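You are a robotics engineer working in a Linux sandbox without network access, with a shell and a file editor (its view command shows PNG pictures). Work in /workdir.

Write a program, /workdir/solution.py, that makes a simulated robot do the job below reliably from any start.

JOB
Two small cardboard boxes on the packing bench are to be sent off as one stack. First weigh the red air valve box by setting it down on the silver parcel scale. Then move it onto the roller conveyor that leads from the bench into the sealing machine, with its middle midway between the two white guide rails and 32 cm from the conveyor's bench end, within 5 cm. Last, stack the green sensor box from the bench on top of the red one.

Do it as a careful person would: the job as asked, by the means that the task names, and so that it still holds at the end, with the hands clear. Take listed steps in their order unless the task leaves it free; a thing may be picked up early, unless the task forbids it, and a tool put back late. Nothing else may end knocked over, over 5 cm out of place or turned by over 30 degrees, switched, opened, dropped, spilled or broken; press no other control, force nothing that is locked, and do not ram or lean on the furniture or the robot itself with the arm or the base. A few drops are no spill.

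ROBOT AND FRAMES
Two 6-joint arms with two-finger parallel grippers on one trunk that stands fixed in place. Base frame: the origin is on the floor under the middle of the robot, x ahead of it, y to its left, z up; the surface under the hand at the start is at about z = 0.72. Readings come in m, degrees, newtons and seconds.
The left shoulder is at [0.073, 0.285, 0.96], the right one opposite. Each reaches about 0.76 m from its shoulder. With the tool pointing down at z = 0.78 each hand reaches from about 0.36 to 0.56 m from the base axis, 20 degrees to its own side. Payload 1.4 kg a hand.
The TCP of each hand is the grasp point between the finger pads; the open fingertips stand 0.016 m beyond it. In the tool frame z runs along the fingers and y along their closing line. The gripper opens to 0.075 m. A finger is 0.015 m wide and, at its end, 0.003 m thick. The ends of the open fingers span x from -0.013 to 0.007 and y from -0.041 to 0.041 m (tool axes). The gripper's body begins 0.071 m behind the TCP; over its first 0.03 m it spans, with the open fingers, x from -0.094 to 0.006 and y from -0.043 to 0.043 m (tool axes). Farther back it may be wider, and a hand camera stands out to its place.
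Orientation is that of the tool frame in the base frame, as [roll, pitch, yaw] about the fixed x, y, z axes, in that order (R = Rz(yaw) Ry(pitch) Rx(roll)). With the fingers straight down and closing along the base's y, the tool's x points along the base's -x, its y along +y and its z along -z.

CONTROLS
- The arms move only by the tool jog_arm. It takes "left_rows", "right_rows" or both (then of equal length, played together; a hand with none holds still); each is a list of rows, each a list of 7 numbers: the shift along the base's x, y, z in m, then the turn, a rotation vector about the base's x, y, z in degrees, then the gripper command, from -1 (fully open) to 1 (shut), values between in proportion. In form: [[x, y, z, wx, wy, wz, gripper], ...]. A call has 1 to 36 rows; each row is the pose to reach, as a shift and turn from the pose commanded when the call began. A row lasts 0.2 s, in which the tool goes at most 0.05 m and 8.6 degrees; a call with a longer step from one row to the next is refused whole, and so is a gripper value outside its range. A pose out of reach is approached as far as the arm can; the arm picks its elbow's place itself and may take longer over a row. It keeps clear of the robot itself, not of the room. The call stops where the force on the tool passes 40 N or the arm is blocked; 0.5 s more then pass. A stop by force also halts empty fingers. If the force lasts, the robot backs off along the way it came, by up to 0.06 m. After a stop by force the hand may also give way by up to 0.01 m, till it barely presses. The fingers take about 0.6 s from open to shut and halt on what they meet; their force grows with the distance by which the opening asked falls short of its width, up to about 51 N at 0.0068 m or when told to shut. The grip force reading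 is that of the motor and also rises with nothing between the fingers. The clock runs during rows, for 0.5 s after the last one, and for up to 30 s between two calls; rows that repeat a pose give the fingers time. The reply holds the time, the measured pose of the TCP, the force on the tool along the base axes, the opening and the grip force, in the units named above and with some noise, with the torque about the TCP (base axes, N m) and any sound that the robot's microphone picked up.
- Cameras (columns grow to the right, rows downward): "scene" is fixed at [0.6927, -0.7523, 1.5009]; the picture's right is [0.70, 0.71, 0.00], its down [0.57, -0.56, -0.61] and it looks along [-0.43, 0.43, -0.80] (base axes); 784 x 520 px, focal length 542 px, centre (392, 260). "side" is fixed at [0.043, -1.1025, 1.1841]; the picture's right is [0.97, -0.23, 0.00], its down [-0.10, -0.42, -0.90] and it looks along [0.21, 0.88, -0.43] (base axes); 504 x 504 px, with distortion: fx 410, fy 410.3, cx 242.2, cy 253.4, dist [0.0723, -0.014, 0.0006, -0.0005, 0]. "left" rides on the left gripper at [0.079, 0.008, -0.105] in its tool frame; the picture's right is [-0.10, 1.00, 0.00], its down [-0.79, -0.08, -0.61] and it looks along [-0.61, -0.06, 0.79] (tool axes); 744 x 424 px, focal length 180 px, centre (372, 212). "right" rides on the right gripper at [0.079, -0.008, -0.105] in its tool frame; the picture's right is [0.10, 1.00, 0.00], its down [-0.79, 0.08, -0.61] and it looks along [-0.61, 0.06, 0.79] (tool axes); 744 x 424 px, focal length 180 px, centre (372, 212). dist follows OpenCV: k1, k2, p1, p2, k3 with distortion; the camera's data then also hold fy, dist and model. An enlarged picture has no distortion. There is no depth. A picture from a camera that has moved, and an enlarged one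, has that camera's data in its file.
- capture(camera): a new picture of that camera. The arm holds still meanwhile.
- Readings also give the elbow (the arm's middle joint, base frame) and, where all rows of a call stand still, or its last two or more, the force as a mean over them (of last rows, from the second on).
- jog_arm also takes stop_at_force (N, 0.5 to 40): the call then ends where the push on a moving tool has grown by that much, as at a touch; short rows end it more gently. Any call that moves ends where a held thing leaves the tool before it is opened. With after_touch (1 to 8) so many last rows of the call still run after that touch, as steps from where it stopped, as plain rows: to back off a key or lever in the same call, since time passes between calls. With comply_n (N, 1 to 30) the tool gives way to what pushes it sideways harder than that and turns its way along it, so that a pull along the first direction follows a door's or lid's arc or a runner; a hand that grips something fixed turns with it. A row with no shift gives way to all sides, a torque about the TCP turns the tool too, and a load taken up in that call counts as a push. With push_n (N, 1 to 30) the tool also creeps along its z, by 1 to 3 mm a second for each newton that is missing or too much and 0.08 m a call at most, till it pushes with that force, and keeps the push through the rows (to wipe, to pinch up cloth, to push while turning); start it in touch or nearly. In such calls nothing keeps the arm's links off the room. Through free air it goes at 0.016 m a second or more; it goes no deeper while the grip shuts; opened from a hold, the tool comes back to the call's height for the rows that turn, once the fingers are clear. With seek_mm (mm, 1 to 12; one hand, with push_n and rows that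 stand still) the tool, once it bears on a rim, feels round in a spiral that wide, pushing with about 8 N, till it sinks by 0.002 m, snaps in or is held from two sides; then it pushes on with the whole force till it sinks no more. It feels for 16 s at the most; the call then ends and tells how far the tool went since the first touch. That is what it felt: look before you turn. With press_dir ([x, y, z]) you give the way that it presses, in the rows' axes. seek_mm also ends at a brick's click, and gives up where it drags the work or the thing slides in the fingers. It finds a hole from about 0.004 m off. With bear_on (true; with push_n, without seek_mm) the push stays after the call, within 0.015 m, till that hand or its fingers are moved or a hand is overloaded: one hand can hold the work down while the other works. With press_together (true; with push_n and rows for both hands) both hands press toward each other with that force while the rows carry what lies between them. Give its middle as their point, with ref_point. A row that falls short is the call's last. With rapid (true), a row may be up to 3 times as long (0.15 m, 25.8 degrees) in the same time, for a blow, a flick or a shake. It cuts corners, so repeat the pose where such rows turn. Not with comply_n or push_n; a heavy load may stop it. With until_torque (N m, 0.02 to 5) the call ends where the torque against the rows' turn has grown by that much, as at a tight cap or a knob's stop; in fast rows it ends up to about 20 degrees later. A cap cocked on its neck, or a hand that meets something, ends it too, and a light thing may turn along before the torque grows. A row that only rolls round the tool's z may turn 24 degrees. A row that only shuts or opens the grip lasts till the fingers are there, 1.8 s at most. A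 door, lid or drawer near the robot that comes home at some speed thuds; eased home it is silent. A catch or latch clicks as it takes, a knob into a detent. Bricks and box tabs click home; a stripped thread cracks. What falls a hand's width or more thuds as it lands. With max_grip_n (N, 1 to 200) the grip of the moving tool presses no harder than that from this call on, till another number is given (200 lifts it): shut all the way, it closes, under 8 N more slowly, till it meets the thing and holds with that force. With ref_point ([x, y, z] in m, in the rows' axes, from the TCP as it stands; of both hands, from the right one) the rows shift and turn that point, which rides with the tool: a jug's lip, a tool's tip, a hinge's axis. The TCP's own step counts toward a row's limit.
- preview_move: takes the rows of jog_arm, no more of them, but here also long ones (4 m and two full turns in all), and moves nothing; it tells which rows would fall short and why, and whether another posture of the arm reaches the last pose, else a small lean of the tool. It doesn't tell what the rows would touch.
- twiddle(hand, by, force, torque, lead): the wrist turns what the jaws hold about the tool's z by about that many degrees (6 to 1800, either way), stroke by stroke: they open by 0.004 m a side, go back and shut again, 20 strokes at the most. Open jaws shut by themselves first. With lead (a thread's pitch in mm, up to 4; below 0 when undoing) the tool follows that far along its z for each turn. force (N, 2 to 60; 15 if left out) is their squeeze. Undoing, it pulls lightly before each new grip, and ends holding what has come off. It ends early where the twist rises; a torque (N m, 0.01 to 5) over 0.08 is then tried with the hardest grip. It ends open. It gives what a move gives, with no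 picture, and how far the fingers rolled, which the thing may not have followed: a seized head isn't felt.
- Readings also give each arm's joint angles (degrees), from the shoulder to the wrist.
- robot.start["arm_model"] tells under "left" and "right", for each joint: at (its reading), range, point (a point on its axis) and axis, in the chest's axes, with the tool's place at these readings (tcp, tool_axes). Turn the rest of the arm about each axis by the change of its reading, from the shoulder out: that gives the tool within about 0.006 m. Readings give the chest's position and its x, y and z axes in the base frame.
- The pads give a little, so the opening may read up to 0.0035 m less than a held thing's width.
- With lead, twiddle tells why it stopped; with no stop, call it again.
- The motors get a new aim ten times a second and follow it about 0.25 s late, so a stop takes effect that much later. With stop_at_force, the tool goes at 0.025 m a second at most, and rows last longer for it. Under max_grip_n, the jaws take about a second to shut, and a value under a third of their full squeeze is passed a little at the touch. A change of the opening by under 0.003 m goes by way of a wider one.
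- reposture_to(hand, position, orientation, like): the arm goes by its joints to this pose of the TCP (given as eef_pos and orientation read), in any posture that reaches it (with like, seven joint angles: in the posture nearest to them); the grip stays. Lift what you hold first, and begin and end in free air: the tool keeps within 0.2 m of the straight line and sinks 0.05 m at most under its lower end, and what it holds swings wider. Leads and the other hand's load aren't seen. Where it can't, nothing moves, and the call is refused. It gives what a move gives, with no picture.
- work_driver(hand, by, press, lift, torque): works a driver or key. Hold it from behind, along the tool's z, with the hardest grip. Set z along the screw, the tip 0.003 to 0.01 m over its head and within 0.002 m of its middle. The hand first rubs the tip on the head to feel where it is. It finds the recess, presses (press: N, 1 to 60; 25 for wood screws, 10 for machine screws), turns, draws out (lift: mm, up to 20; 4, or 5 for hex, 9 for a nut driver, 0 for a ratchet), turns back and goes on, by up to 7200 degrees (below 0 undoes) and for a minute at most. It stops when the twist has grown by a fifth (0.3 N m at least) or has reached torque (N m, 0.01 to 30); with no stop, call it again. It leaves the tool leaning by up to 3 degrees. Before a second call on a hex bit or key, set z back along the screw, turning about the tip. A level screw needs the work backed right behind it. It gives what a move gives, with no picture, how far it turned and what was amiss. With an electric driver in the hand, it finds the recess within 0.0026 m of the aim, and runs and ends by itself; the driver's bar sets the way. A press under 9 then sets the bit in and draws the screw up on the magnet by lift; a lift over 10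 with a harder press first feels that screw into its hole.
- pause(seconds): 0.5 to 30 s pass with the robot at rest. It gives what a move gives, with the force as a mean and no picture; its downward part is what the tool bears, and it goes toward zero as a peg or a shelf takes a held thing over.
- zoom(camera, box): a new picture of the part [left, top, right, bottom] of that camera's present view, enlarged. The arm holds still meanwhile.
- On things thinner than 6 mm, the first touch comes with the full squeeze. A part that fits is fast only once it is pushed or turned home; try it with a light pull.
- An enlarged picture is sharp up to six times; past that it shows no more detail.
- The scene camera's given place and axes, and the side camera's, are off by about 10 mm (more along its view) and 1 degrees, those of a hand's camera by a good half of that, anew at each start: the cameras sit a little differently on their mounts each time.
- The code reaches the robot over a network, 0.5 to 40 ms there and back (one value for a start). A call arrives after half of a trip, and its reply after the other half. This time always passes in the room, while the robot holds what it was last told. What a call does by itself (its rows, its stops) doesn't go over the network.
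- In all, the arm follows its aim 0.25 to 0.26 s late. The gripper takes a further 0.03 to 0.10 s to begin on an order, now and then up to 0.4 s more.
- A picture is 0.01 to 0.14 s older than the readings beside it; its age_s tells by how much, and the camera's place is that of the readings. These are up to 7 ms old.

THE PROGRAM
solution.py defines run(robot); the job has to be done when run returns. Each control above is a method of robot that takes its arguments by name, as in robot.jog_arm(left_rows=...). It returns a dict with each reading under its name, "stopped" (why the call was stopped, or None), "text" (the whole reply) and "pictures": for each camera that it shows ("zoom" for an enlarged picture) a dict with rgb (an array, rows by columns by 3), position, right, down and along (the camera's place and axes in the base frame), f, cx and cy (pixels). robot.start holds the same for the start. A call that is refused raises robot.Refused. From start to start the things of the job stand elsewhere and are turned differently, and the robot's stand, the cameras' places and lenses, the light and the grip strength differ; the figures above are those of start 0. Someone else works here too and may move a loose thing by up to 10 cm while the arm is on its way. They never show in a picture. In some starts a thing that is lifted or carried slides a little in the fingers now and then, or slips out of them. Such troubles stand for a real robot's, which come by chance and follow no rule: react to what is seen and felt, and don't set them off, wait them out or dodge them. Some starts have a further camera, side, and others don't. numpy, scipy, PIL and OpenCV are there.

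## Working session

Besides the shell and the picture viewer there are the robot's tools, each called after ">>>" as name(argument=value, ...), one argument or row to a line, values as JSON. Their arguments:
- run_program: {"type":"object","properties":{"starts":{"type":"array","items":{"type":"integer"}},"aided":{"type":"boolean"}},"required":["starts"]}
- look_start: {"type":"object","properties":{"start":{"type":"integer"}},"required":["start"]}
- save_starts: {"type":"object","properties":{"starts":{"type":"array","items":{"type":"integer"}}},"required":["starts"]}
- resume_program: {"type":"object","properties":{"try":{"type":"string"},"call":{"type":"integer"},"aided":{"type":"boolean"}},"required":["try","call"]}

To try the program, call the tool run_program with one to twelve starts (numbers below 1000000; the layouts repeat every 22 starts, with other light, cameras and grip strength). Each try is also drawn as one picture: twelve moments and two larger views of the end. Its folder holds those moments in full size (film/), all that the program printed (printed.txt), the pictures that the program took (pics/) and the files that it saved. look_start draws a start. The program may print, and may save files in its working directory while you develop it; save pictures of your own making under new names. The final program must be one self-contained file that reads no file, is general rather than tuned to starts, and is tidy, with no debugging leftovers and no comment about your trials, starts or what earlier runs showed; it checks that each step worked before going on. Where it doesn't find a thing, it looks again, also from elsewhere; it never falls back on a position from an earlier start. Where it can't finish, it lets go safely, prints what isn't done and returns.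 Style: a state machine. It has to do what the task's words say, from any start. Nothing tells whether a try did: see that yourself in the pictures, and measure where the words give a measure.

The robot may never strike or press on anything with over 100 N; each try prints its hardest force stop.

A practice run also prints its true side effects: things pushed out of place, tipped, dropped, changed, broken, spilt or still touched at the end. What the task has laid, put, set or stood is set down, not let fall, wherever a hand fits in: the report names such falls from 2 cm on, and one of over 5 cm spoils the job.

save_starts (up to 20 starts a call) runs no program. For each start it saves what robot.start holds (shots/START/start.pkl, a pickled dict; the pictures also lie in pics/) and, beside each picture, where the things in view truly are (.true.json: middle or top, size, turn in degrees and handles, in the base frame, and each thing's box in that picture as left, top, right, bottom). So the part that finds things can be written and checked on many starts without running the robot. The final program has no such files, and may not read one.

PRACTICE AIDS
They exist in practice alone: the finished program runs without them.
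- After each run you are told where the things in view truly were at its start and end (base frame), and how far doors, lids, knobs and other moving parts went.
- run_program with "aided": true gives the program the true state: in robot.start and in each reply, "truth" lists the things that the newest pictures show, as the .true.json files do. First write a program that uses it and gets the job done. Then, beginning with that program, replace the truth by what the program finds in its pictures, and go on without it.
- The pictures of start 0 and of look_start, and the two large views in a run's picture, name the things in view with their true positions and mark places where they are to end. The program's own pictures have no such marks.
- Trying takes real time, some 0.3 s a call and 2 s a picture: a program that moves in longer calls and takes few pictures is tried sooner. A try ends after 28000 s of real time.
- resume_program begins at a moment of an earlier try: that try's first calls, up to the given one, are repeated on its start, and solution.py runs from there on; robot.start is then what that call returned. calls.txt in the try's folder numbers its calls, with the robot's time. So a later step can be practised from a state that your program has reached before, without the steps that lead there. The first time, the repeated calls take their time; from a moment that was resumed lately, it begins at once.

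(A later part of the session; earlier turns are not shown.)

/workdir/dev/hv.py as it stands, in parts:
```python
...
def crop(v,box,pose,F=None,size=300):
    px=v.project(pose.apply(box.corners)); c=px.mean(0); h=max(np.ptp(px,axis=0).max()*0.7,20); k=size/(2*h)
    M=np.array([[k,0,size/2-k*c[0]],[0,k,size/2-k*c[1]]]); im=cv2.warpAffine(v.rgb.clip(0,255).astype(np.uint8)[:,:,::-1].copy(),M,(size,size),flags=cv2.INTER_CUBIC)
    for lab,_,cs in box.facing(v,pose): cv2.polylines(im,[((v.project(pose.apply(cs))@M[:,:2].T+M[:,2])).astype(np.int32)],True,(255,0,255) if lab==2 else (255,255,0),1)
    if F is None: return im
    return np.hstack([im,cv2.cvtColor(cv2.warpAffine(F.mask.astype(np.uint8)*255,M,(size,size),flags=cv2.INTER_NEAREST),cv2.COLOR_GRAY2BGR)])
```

View /workdir/runs/049_start1144/film.png

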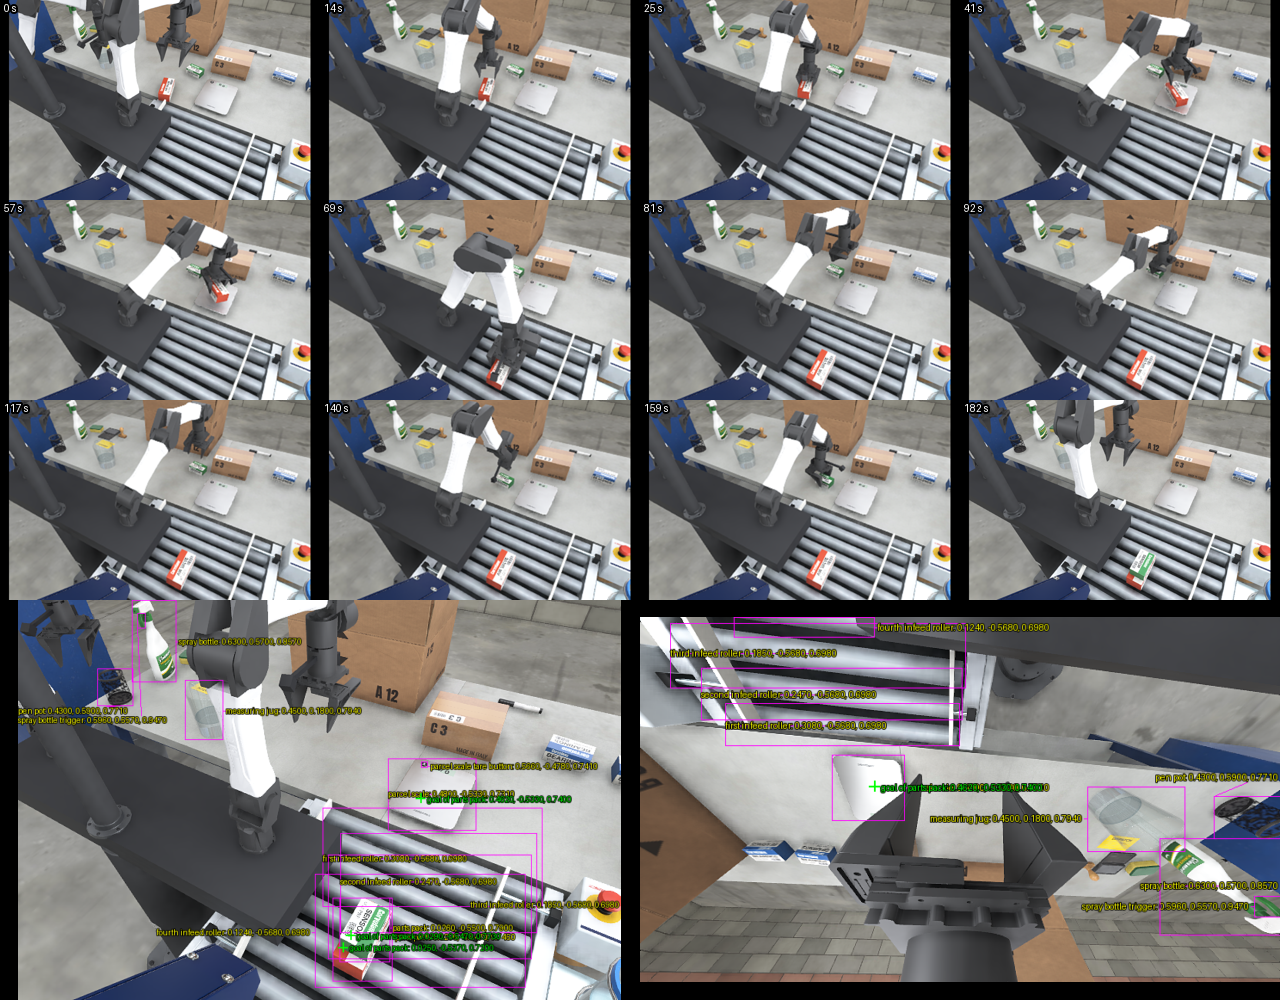

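View /workdir/runs/049_start1148/film.png

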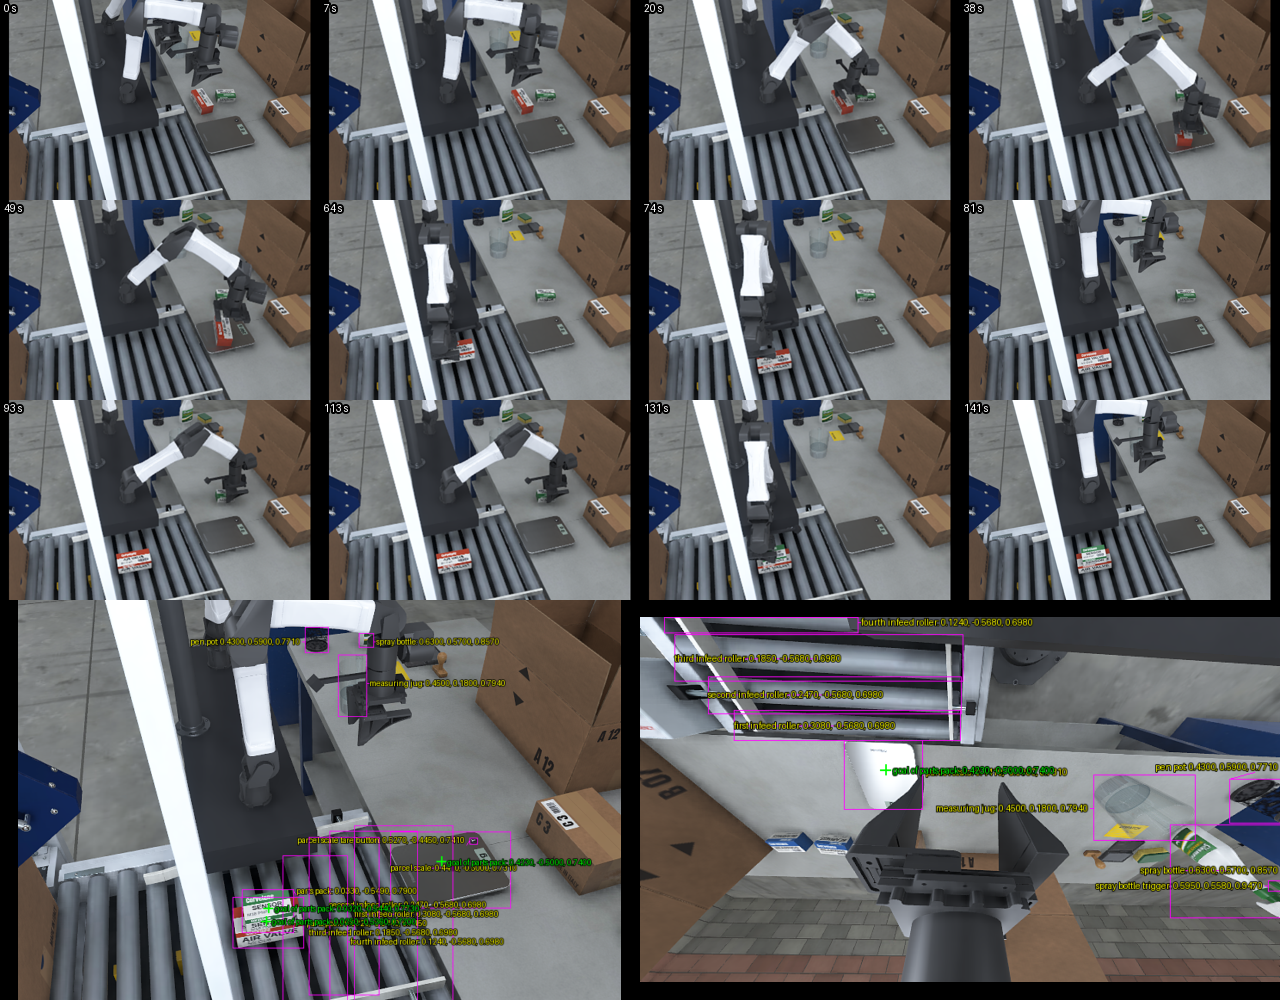

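View /workdir/runs/049_start1149/film.png

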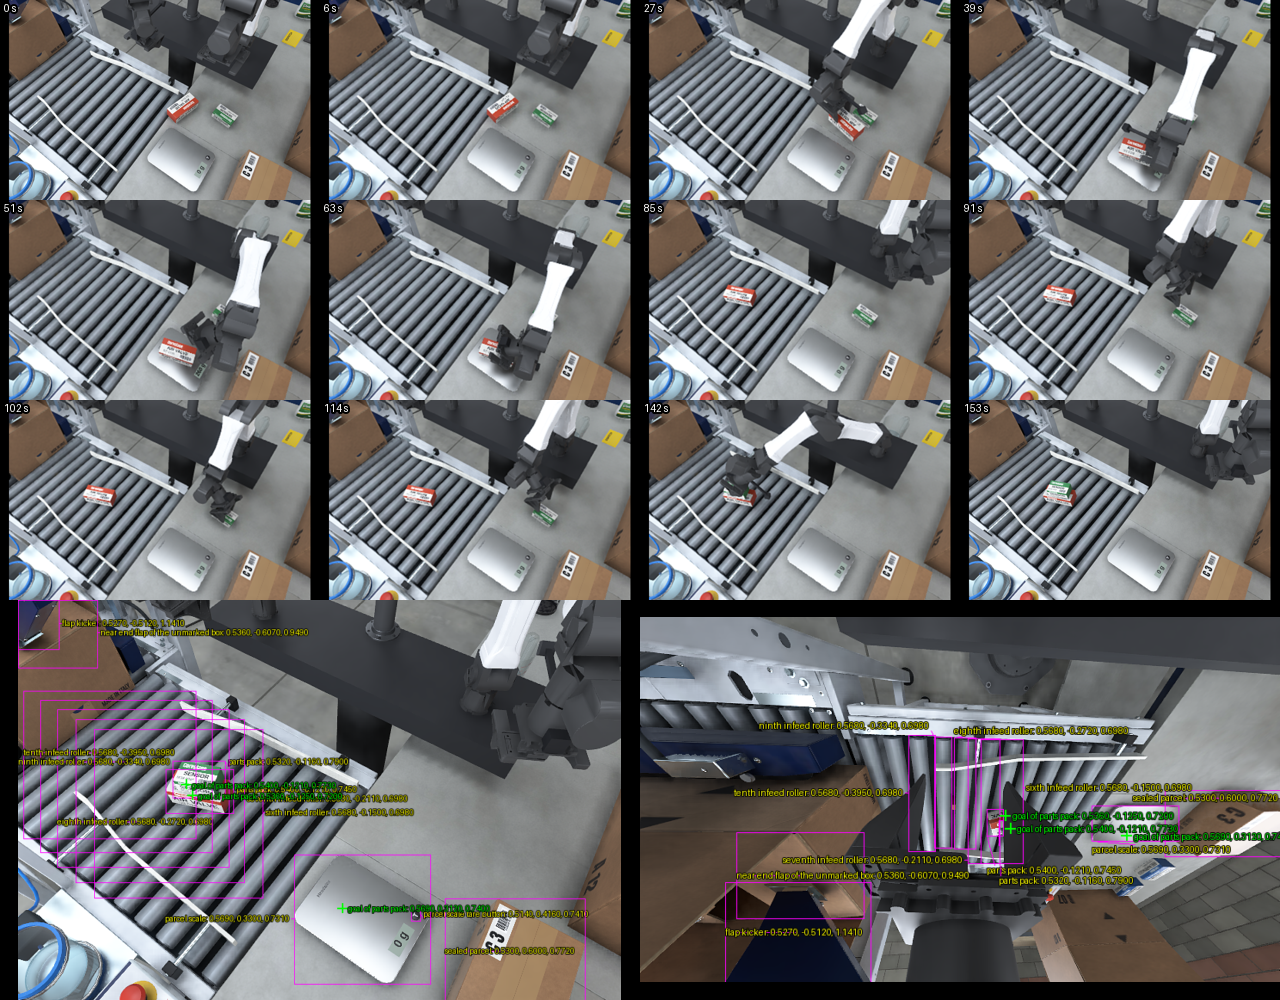

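```bash
cd /workdir && cmp solution.py dev/final_048.py && cmp solution.py runs/049_start1154/solution.py && echo same; ls runs/049_start1150/pics | head -60; sed -n 1,80p runs/049_start1150/calls.txt | tr '\n' ';'
```

```text
same
000_left.json
000_left.png
000_right.json
000_right.png
000_scene.json
000_scene.png
000_side.json
000_side.png
001_scene.json
001_scene.png
005_right.json
005_right.png
008_right.json
008_right.png
012_right.json
012_right.png
014_right.json
014_right.png
016_right.json
016_right.png
019_right.json
019_right.png
023_right.json
023_right.png
026_right.json
026_right.png
028_right.json
028_right.png
042_right.json
042_right.png
044_right.json
044_right.png
048_right.json
048_right.png
051_right.json
051_right.png
053_right.json
053_right.png
055_right.json
055_right.png
060_right.json
060_right.png
063_right.json
063_right.png
072_right.json
072_right.png
076_scene.json
076_scene.png
079_right.json
079_right.png
083_right.json
083_right.png
085_right.json
085_right.png
087_right.json
087_right.png
090_right.json
090_right.png
094_right.json
094_right.png
1 0.1 s capture;2 7.0 s jog_arm;3 9.1 s jog_arm;4 9.1 s capture;5 13.7 s jog_arm;6 13.7 s capture;7 14.7 s jog_arm;8 15.6 s jog_arm;9 16.5 s jog_arm;10 16.5 s capture;11 17.5 s jog_arm;12 17.5 s capture;13 18.3 s jog_arm;14 18.3 s capture;15 20.5 s jog_arm;16 20.5 s capture;17 22.2 s jog_arm;18 23.4 s jog_arm;19 24.1 s jog_arm;20 24.1 s capture;21 27.2 s jog_arm;22 27.2 s capture;23 29.4 s jog_arm;24 29.4 s capture;25 31.3 s jog_arm;26 32.0 s jog_arm;27 32.7 s jog_arm;28 34.2 s jog_arm;29 35.8 s jog_arm;30 37.0 s jog_arm;31 37.9 s jog_arm;32 39.2 s jog_arm;33 41.1 s jog_arm;34 43.6 s pause;35 43.6 s capture;36 45.3 s jog_arm;37 45.3 s capture;38 46.1 s jog_arm;39 47.0 s jog_arm;40 48.1 s jog_arm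;41 48.1 s capture;42 49.0 s jog_arm;43 49.0 s capture;44 50.0 s jog_arm;45 50.0 s capture;46 52.2 s jog_arm;47 52.2 s capture;48 54.2 s jog_arm;49 55.3 s jog_arm;50 56.0 s jog_arm;51 56.0 s capture;52 61.1 s jog_arm;53 61.1 s capture;54 62.9 s jog_arm;55 63.6 s jog_arm;56 65.1 s jog_arm;57 66.0 s jog_arm;58 67.3 s jog_arm;59 69.2 s jog_arm;60 70.3 s pause;61 70.3 s capture;62 76.0 s jog_arm;63 77.0 s jog_arm;64 77.0 s capture;65 82.1 s jog_arm;66 82.1 s capture;67 83.3 s jog_arm;68 84.2 s jog_arm;69 85.3 s jog_arm;70 85.3 s capture;71 86.1 s jog_arm;72 86.1 s capture;73 86.9 s jog_arm;74 86.9 s capture;75 89.0 s jog_arm;76 89.0 s capture;77 91.6 s jog_arm;78 92.8 s jog_arm;79 93.5 s jog_arm;80 93.5 s capture;
```

```bash
cd /workdir && cat > dev/weigh_montage.py <<'EOF'
import glob, os, re
from PIL import Image, ImageDraw
runs = sorted(glob.glob('runs/048_start*') + glob.glob('runs/049_start*'))
tiles = []
for r in runs:
    calls = [l.split() for l in open(r + '/calls.txt') if l.strip() and l[0].isdigit()]
    pics = sorted(p for p in glob.glob(r + '/pics/*.png') if not os.path.basename(p).startswith('000'))
    caps = [i for i, c in enumerate(calls) if c[-1] in ('capture', 'zoom')]
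    pause = next(i for i, c in enumerate(calls) if c[-1] == 'pause' and float(c[1]) - float(calls[i - 1][1]) > 2)
    k = next(j for j, i in enumerate(caps) if i > pause)
    im = Image.open(pics[k]).convert('RGB')
    w, h = im.size
    im = im.crop((w // 2 - 130, 0, w // 2 + 130, 260)) if w == 744 else im.resize((260, 260))
    ImageDraw.Draw(im).text((3, 3), r[-4:] + ' ' + calls[pause][1] + 's', fill=(255, 255, 0))
    tiles.append(im)
    print(r, len(caps), len(pics), os.path.basename(pics[k]))
sheet = Image.new('RGB', (260 * 6, 260 * 4))
for i, t in enumerate(tiles):
    sheet.paste(t, (260 * (i % 6), 260 * (i // 6)))
sheet.save('dev/weigh_048_049.png')
EOF
python dev/weigh_montage.py
```

```text
runs/048_start1133 31 31 040_right.png
runs/048_start1134 41 41 051_right.png
runs/048_start1135 45 45 045_left.png
runs/048_start1136 45 45 045_right.png
runs/048_start1137 41 41 046_right.png
runs/048_start1138 30 30 044_left.png
runs/048_start1139 33 33 043_right.png
runs/048_start1140 31 31 043_right.png
runs/048_start1141 36 36 047_right.png
runs/048_start1142 43 43 055_left.png
runs/048_start1143 45 45 043_right.png
runs/049_start1144 44 44 042_right.png
runs/049_start1145 30 30 040_right.png
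runs/049_start1146 48 48 050_right.png
runs/049_start1147 42 42 056_left.png
runs/049_start1148 39 39 042_right.png
runs/049_start1149 37 37 040_left.png
runs/049_start1150 30 30 042_right.png
runs/049_start1151 33 33 051_right.png
runs/049_start1152 34 34 052_right.png
runs/049_start1153 39 39 042_right.png
runs/049_start1154 33 33 042_right.png
```

View /workdir/dev/weigh_048_049.png

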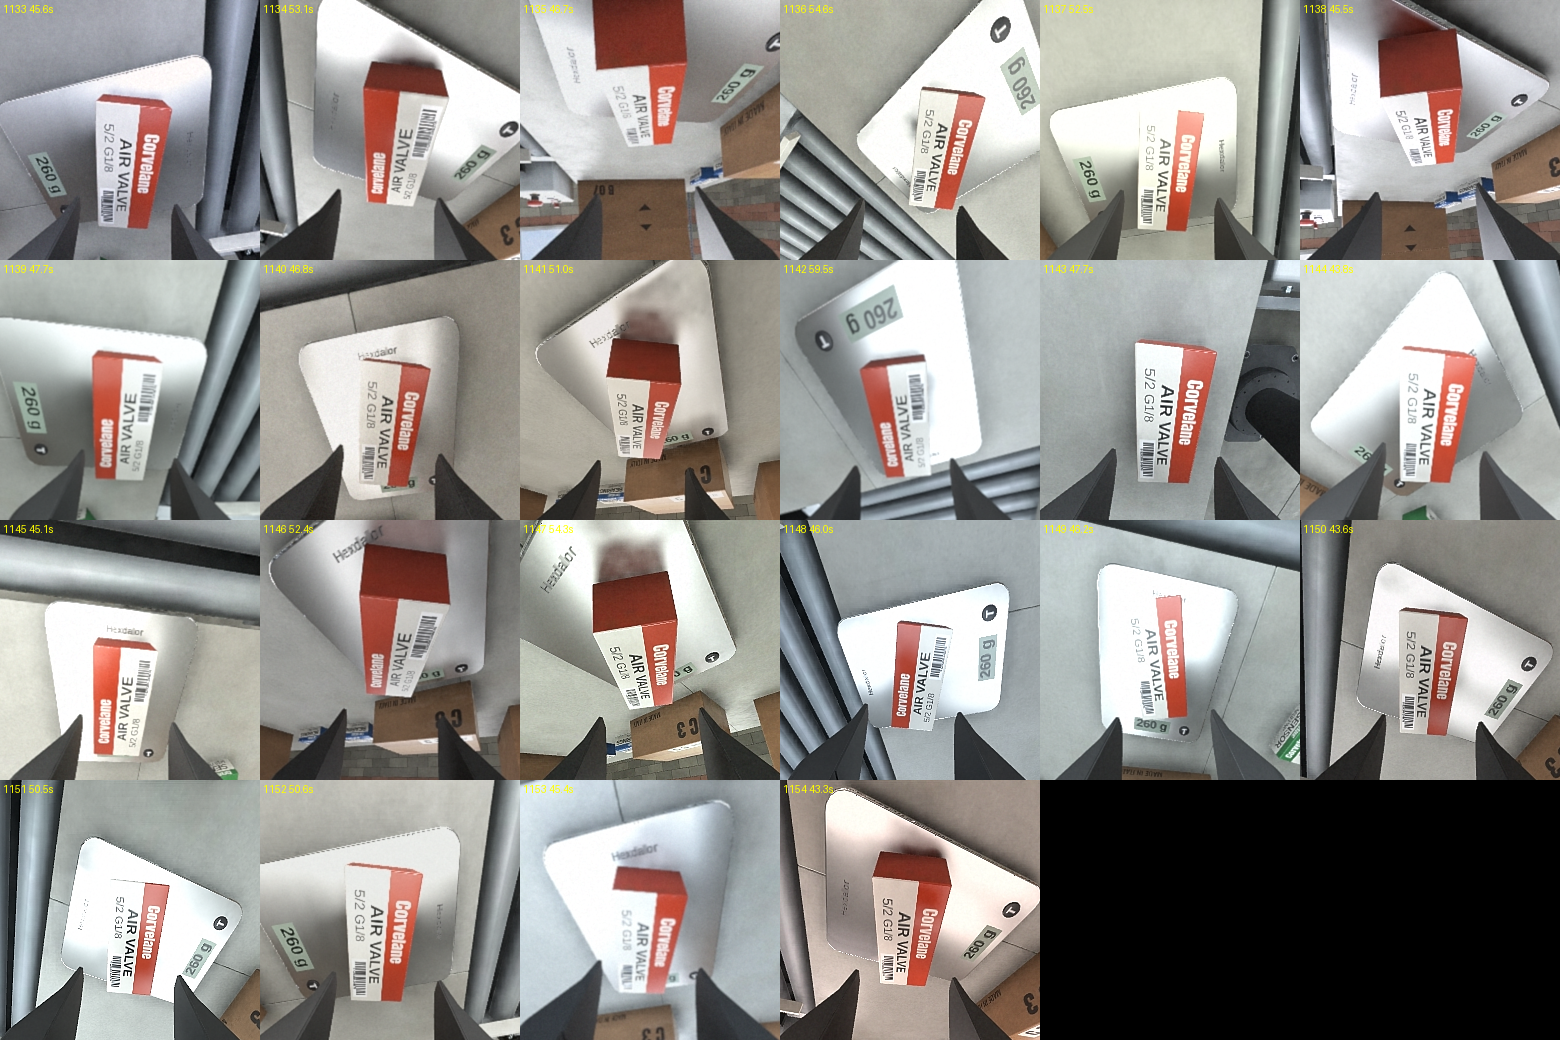

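```bash
cd /workdir && grep pause runs/048_start1143/calls.txt; cat runs/048_start1143/printed.txt; python - <<'EOF'
import glob, os
from PIL import Image, ImageDraw
r='runs/048_start1143'
calls = [l.split() for l in open(r + '/calls.txt') if l.strip() and l[0].isdigit()]
pics = sorted(p for p in glob.glob(r + '/pics/*.png') if not os.path.basename(p).startswith('000'))
caps = [c for c in calls if c[-1] in ('capture', 'zoom')]
sheet = Image.new('RGB', (260*6, 260*5))
for i,(p,c) in enumerate(list(zip(pics,caps))[:30]):
    im = Image.open(p).convert('RGB'); w,h = im.size
    im = im.crop((w//2-160,0,w//2+160,320)).resize((260,260)) if w==744 else im.resize((260,260))
    ImageDraw.Draw(im).text((3,3), c[0]+' '+c[1]+'s', fill=(255,255,0))
    sheet.paste(im,(260*(i%6),260*(i//6)))
sheet.save('dev/seq_1143.png')
EOF
```

```text
35 47.7 s pause
69 84.8 s pause
96 113.3 s pause
146 177.1 s pause
The red box is weighed.
Done: the red box is weighed and lies on the conveyor, with the green box on top.
```

View /workdir/dev/seq_1143.png

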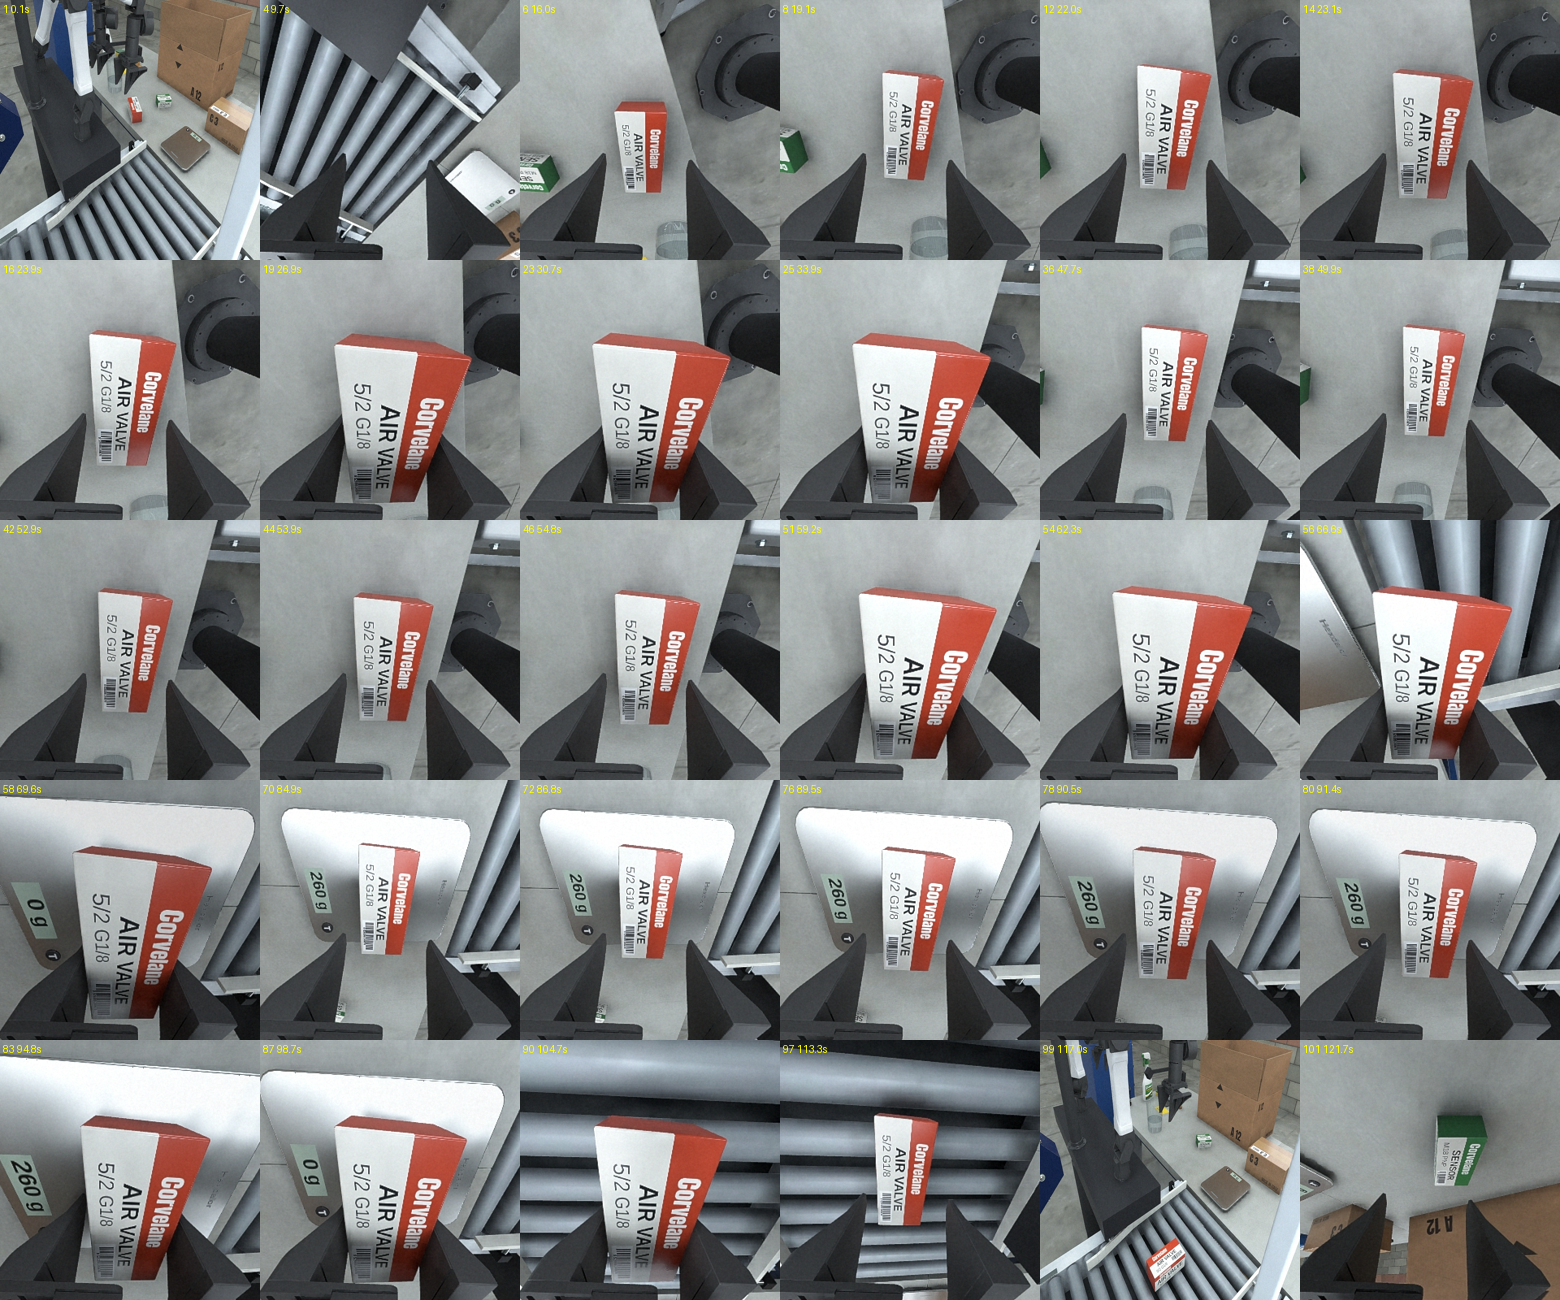

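```bash
cd /workdir && cmp solution.py runs/049_start1154/solution.py && echo "same as tested" && python -m py_compile solution.py && grep -n -E "^(import|from) " solution.py && grep -n -i -E "truth|\.json|\.pkl|imwrite|np\.save|np\.load|open\(|TODO|earlier run|layout" solution.py; sed -n 1,22p solution.py; tail -32 solution.py; python - <<'EOF'
import numpy as np
ends = {1133:((.032,-.54),(.025,-.536)),1134:((.13,-.586),(.125,-.586)),1135:((.372,-.32),(.362,-.326)),1136:((.083,-.59),(.075,-.586)),1137:((.082,-.537),(.075,-.536)),1138:((.364,-.316),(.362,-.326)),1139:((.133,-.503),(.125,-.487)),1140:((.026,-.543),(.025,-.537)),1141:((.029,-.682),(.025,-.686)),1142:((.542,-.122),(.536,-.125)),1143:((.083,-.581),(.075,-.586)),1144:((.029,-.547),(.025,-.537)),1145:((.032,-.587),(.025,-.586)),1146:((.082,-.537),(.075,-.537)),1147:((.371,-.323),(.362,-.326)),1148:((.032,-.544),(.025,-.536)),1149:((.54,-.121),(.536,-.125)),1150:((.097,-.538),(.075,-.536)),1151:((.03,-.535),(.025,-.536)),1152:((.083,-.534),(.075,-.536)),1153:((.13,-.536),(.125,-.536)),1154:((.133,-.535),(.125,-.536))}
print({k: round(1000*float(np.hypot(*np.subtract(*v)))) for k,v in ends.items()})
EOF
```

```text
same as tested
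7:import itertools
8:from collections import Counter
9:from dataclasses import dataclass
11:import cv2
12:import numpy as np
13:from scipy import ndimage
14:from scipy.spatial.transform import Rotation
"""Weigh the red box, set it on the conveyor and stack the green box on it.

The program is a state machine (class Job).  Fixed cameras give a first idea of where things
are; every grasp and every placing is then aimed with the camera of the hand that does it.
Lengths are in metres and angles in degrees, in the base frame unless said otherwise.
"""
import itertools
from collections import Counter
from dataclasses import dataclass

import cv2
import numpy as np
from scipy import ndimage
from scipy.spatial.transform import Rotation

X, Y, Z = np.eye(3)
BENCH_Z = 0.722


# ------------------------------------------------------------------------------------ geometry

def unit(v):
        self.withdraw()

    def pick_target(self):
        """The best place for the box as it is held now, and what that place is on."""
        world, box, arm = self.world, self.box, self.arm
        targets = world.targets(self.arms, box, self.destination).both_ways()
        hold = self.held.inverse()
        costs = placing_costs(arm, Pose.stack([hold]), targets, world.obstacles(box))[:, 0]
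        tools = targets.poses @ hold
        costs += arm.way_cost(tools) + np.minimum(np.linalg.norm(tools.p - arm.pose.p, axis=1), 0.1)
        if not np.isfinite(costs).any():
            return None, None
        target = targets.poses[costs.argmin()]
        return target, "bench" if world.floor(box, target.p) == BENCH_Z else self.destination

    def lookout(self, target):
        """A pose from which the place for the held box shows beside that box."""
        arm, tool = self.arm, target @ self.held.inverse()
        aside = 0.15 if self.destination == "scale" else 0.11
        options = [arm.within_reach(tool.shifted(CARRY * Z + side * aside * target.R[:, 1]))
                   for side in (-1, 1)]

        def cost(pose):
            room = clearance(pose, self.load(), self.world.obstacles(self.box))
            way = flat_distance(pose.p, arm.reading.p) + flat_distance(pose.p, arm.linkage.base) / 2
            return way + (room < 0.02 or arm.spare(pose) < 0)

        return min(options, key=cost)


def run(robot):
    Job(robot).run()
{1133: 8, 1134: 5, 1135: 12, 1136: 9, 1137: 7, 1138: 10, 1139: 18, 1140: 6, 1141: 6, 1142: 7, 1143: 9, 1144: 11, 1145: 7, 1146: 7, 1147: 9, 1148: 11, 1149: 6, 1150: 22, 1151: 5, 1152: 8, 1153: 5, 1154: 8}
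```

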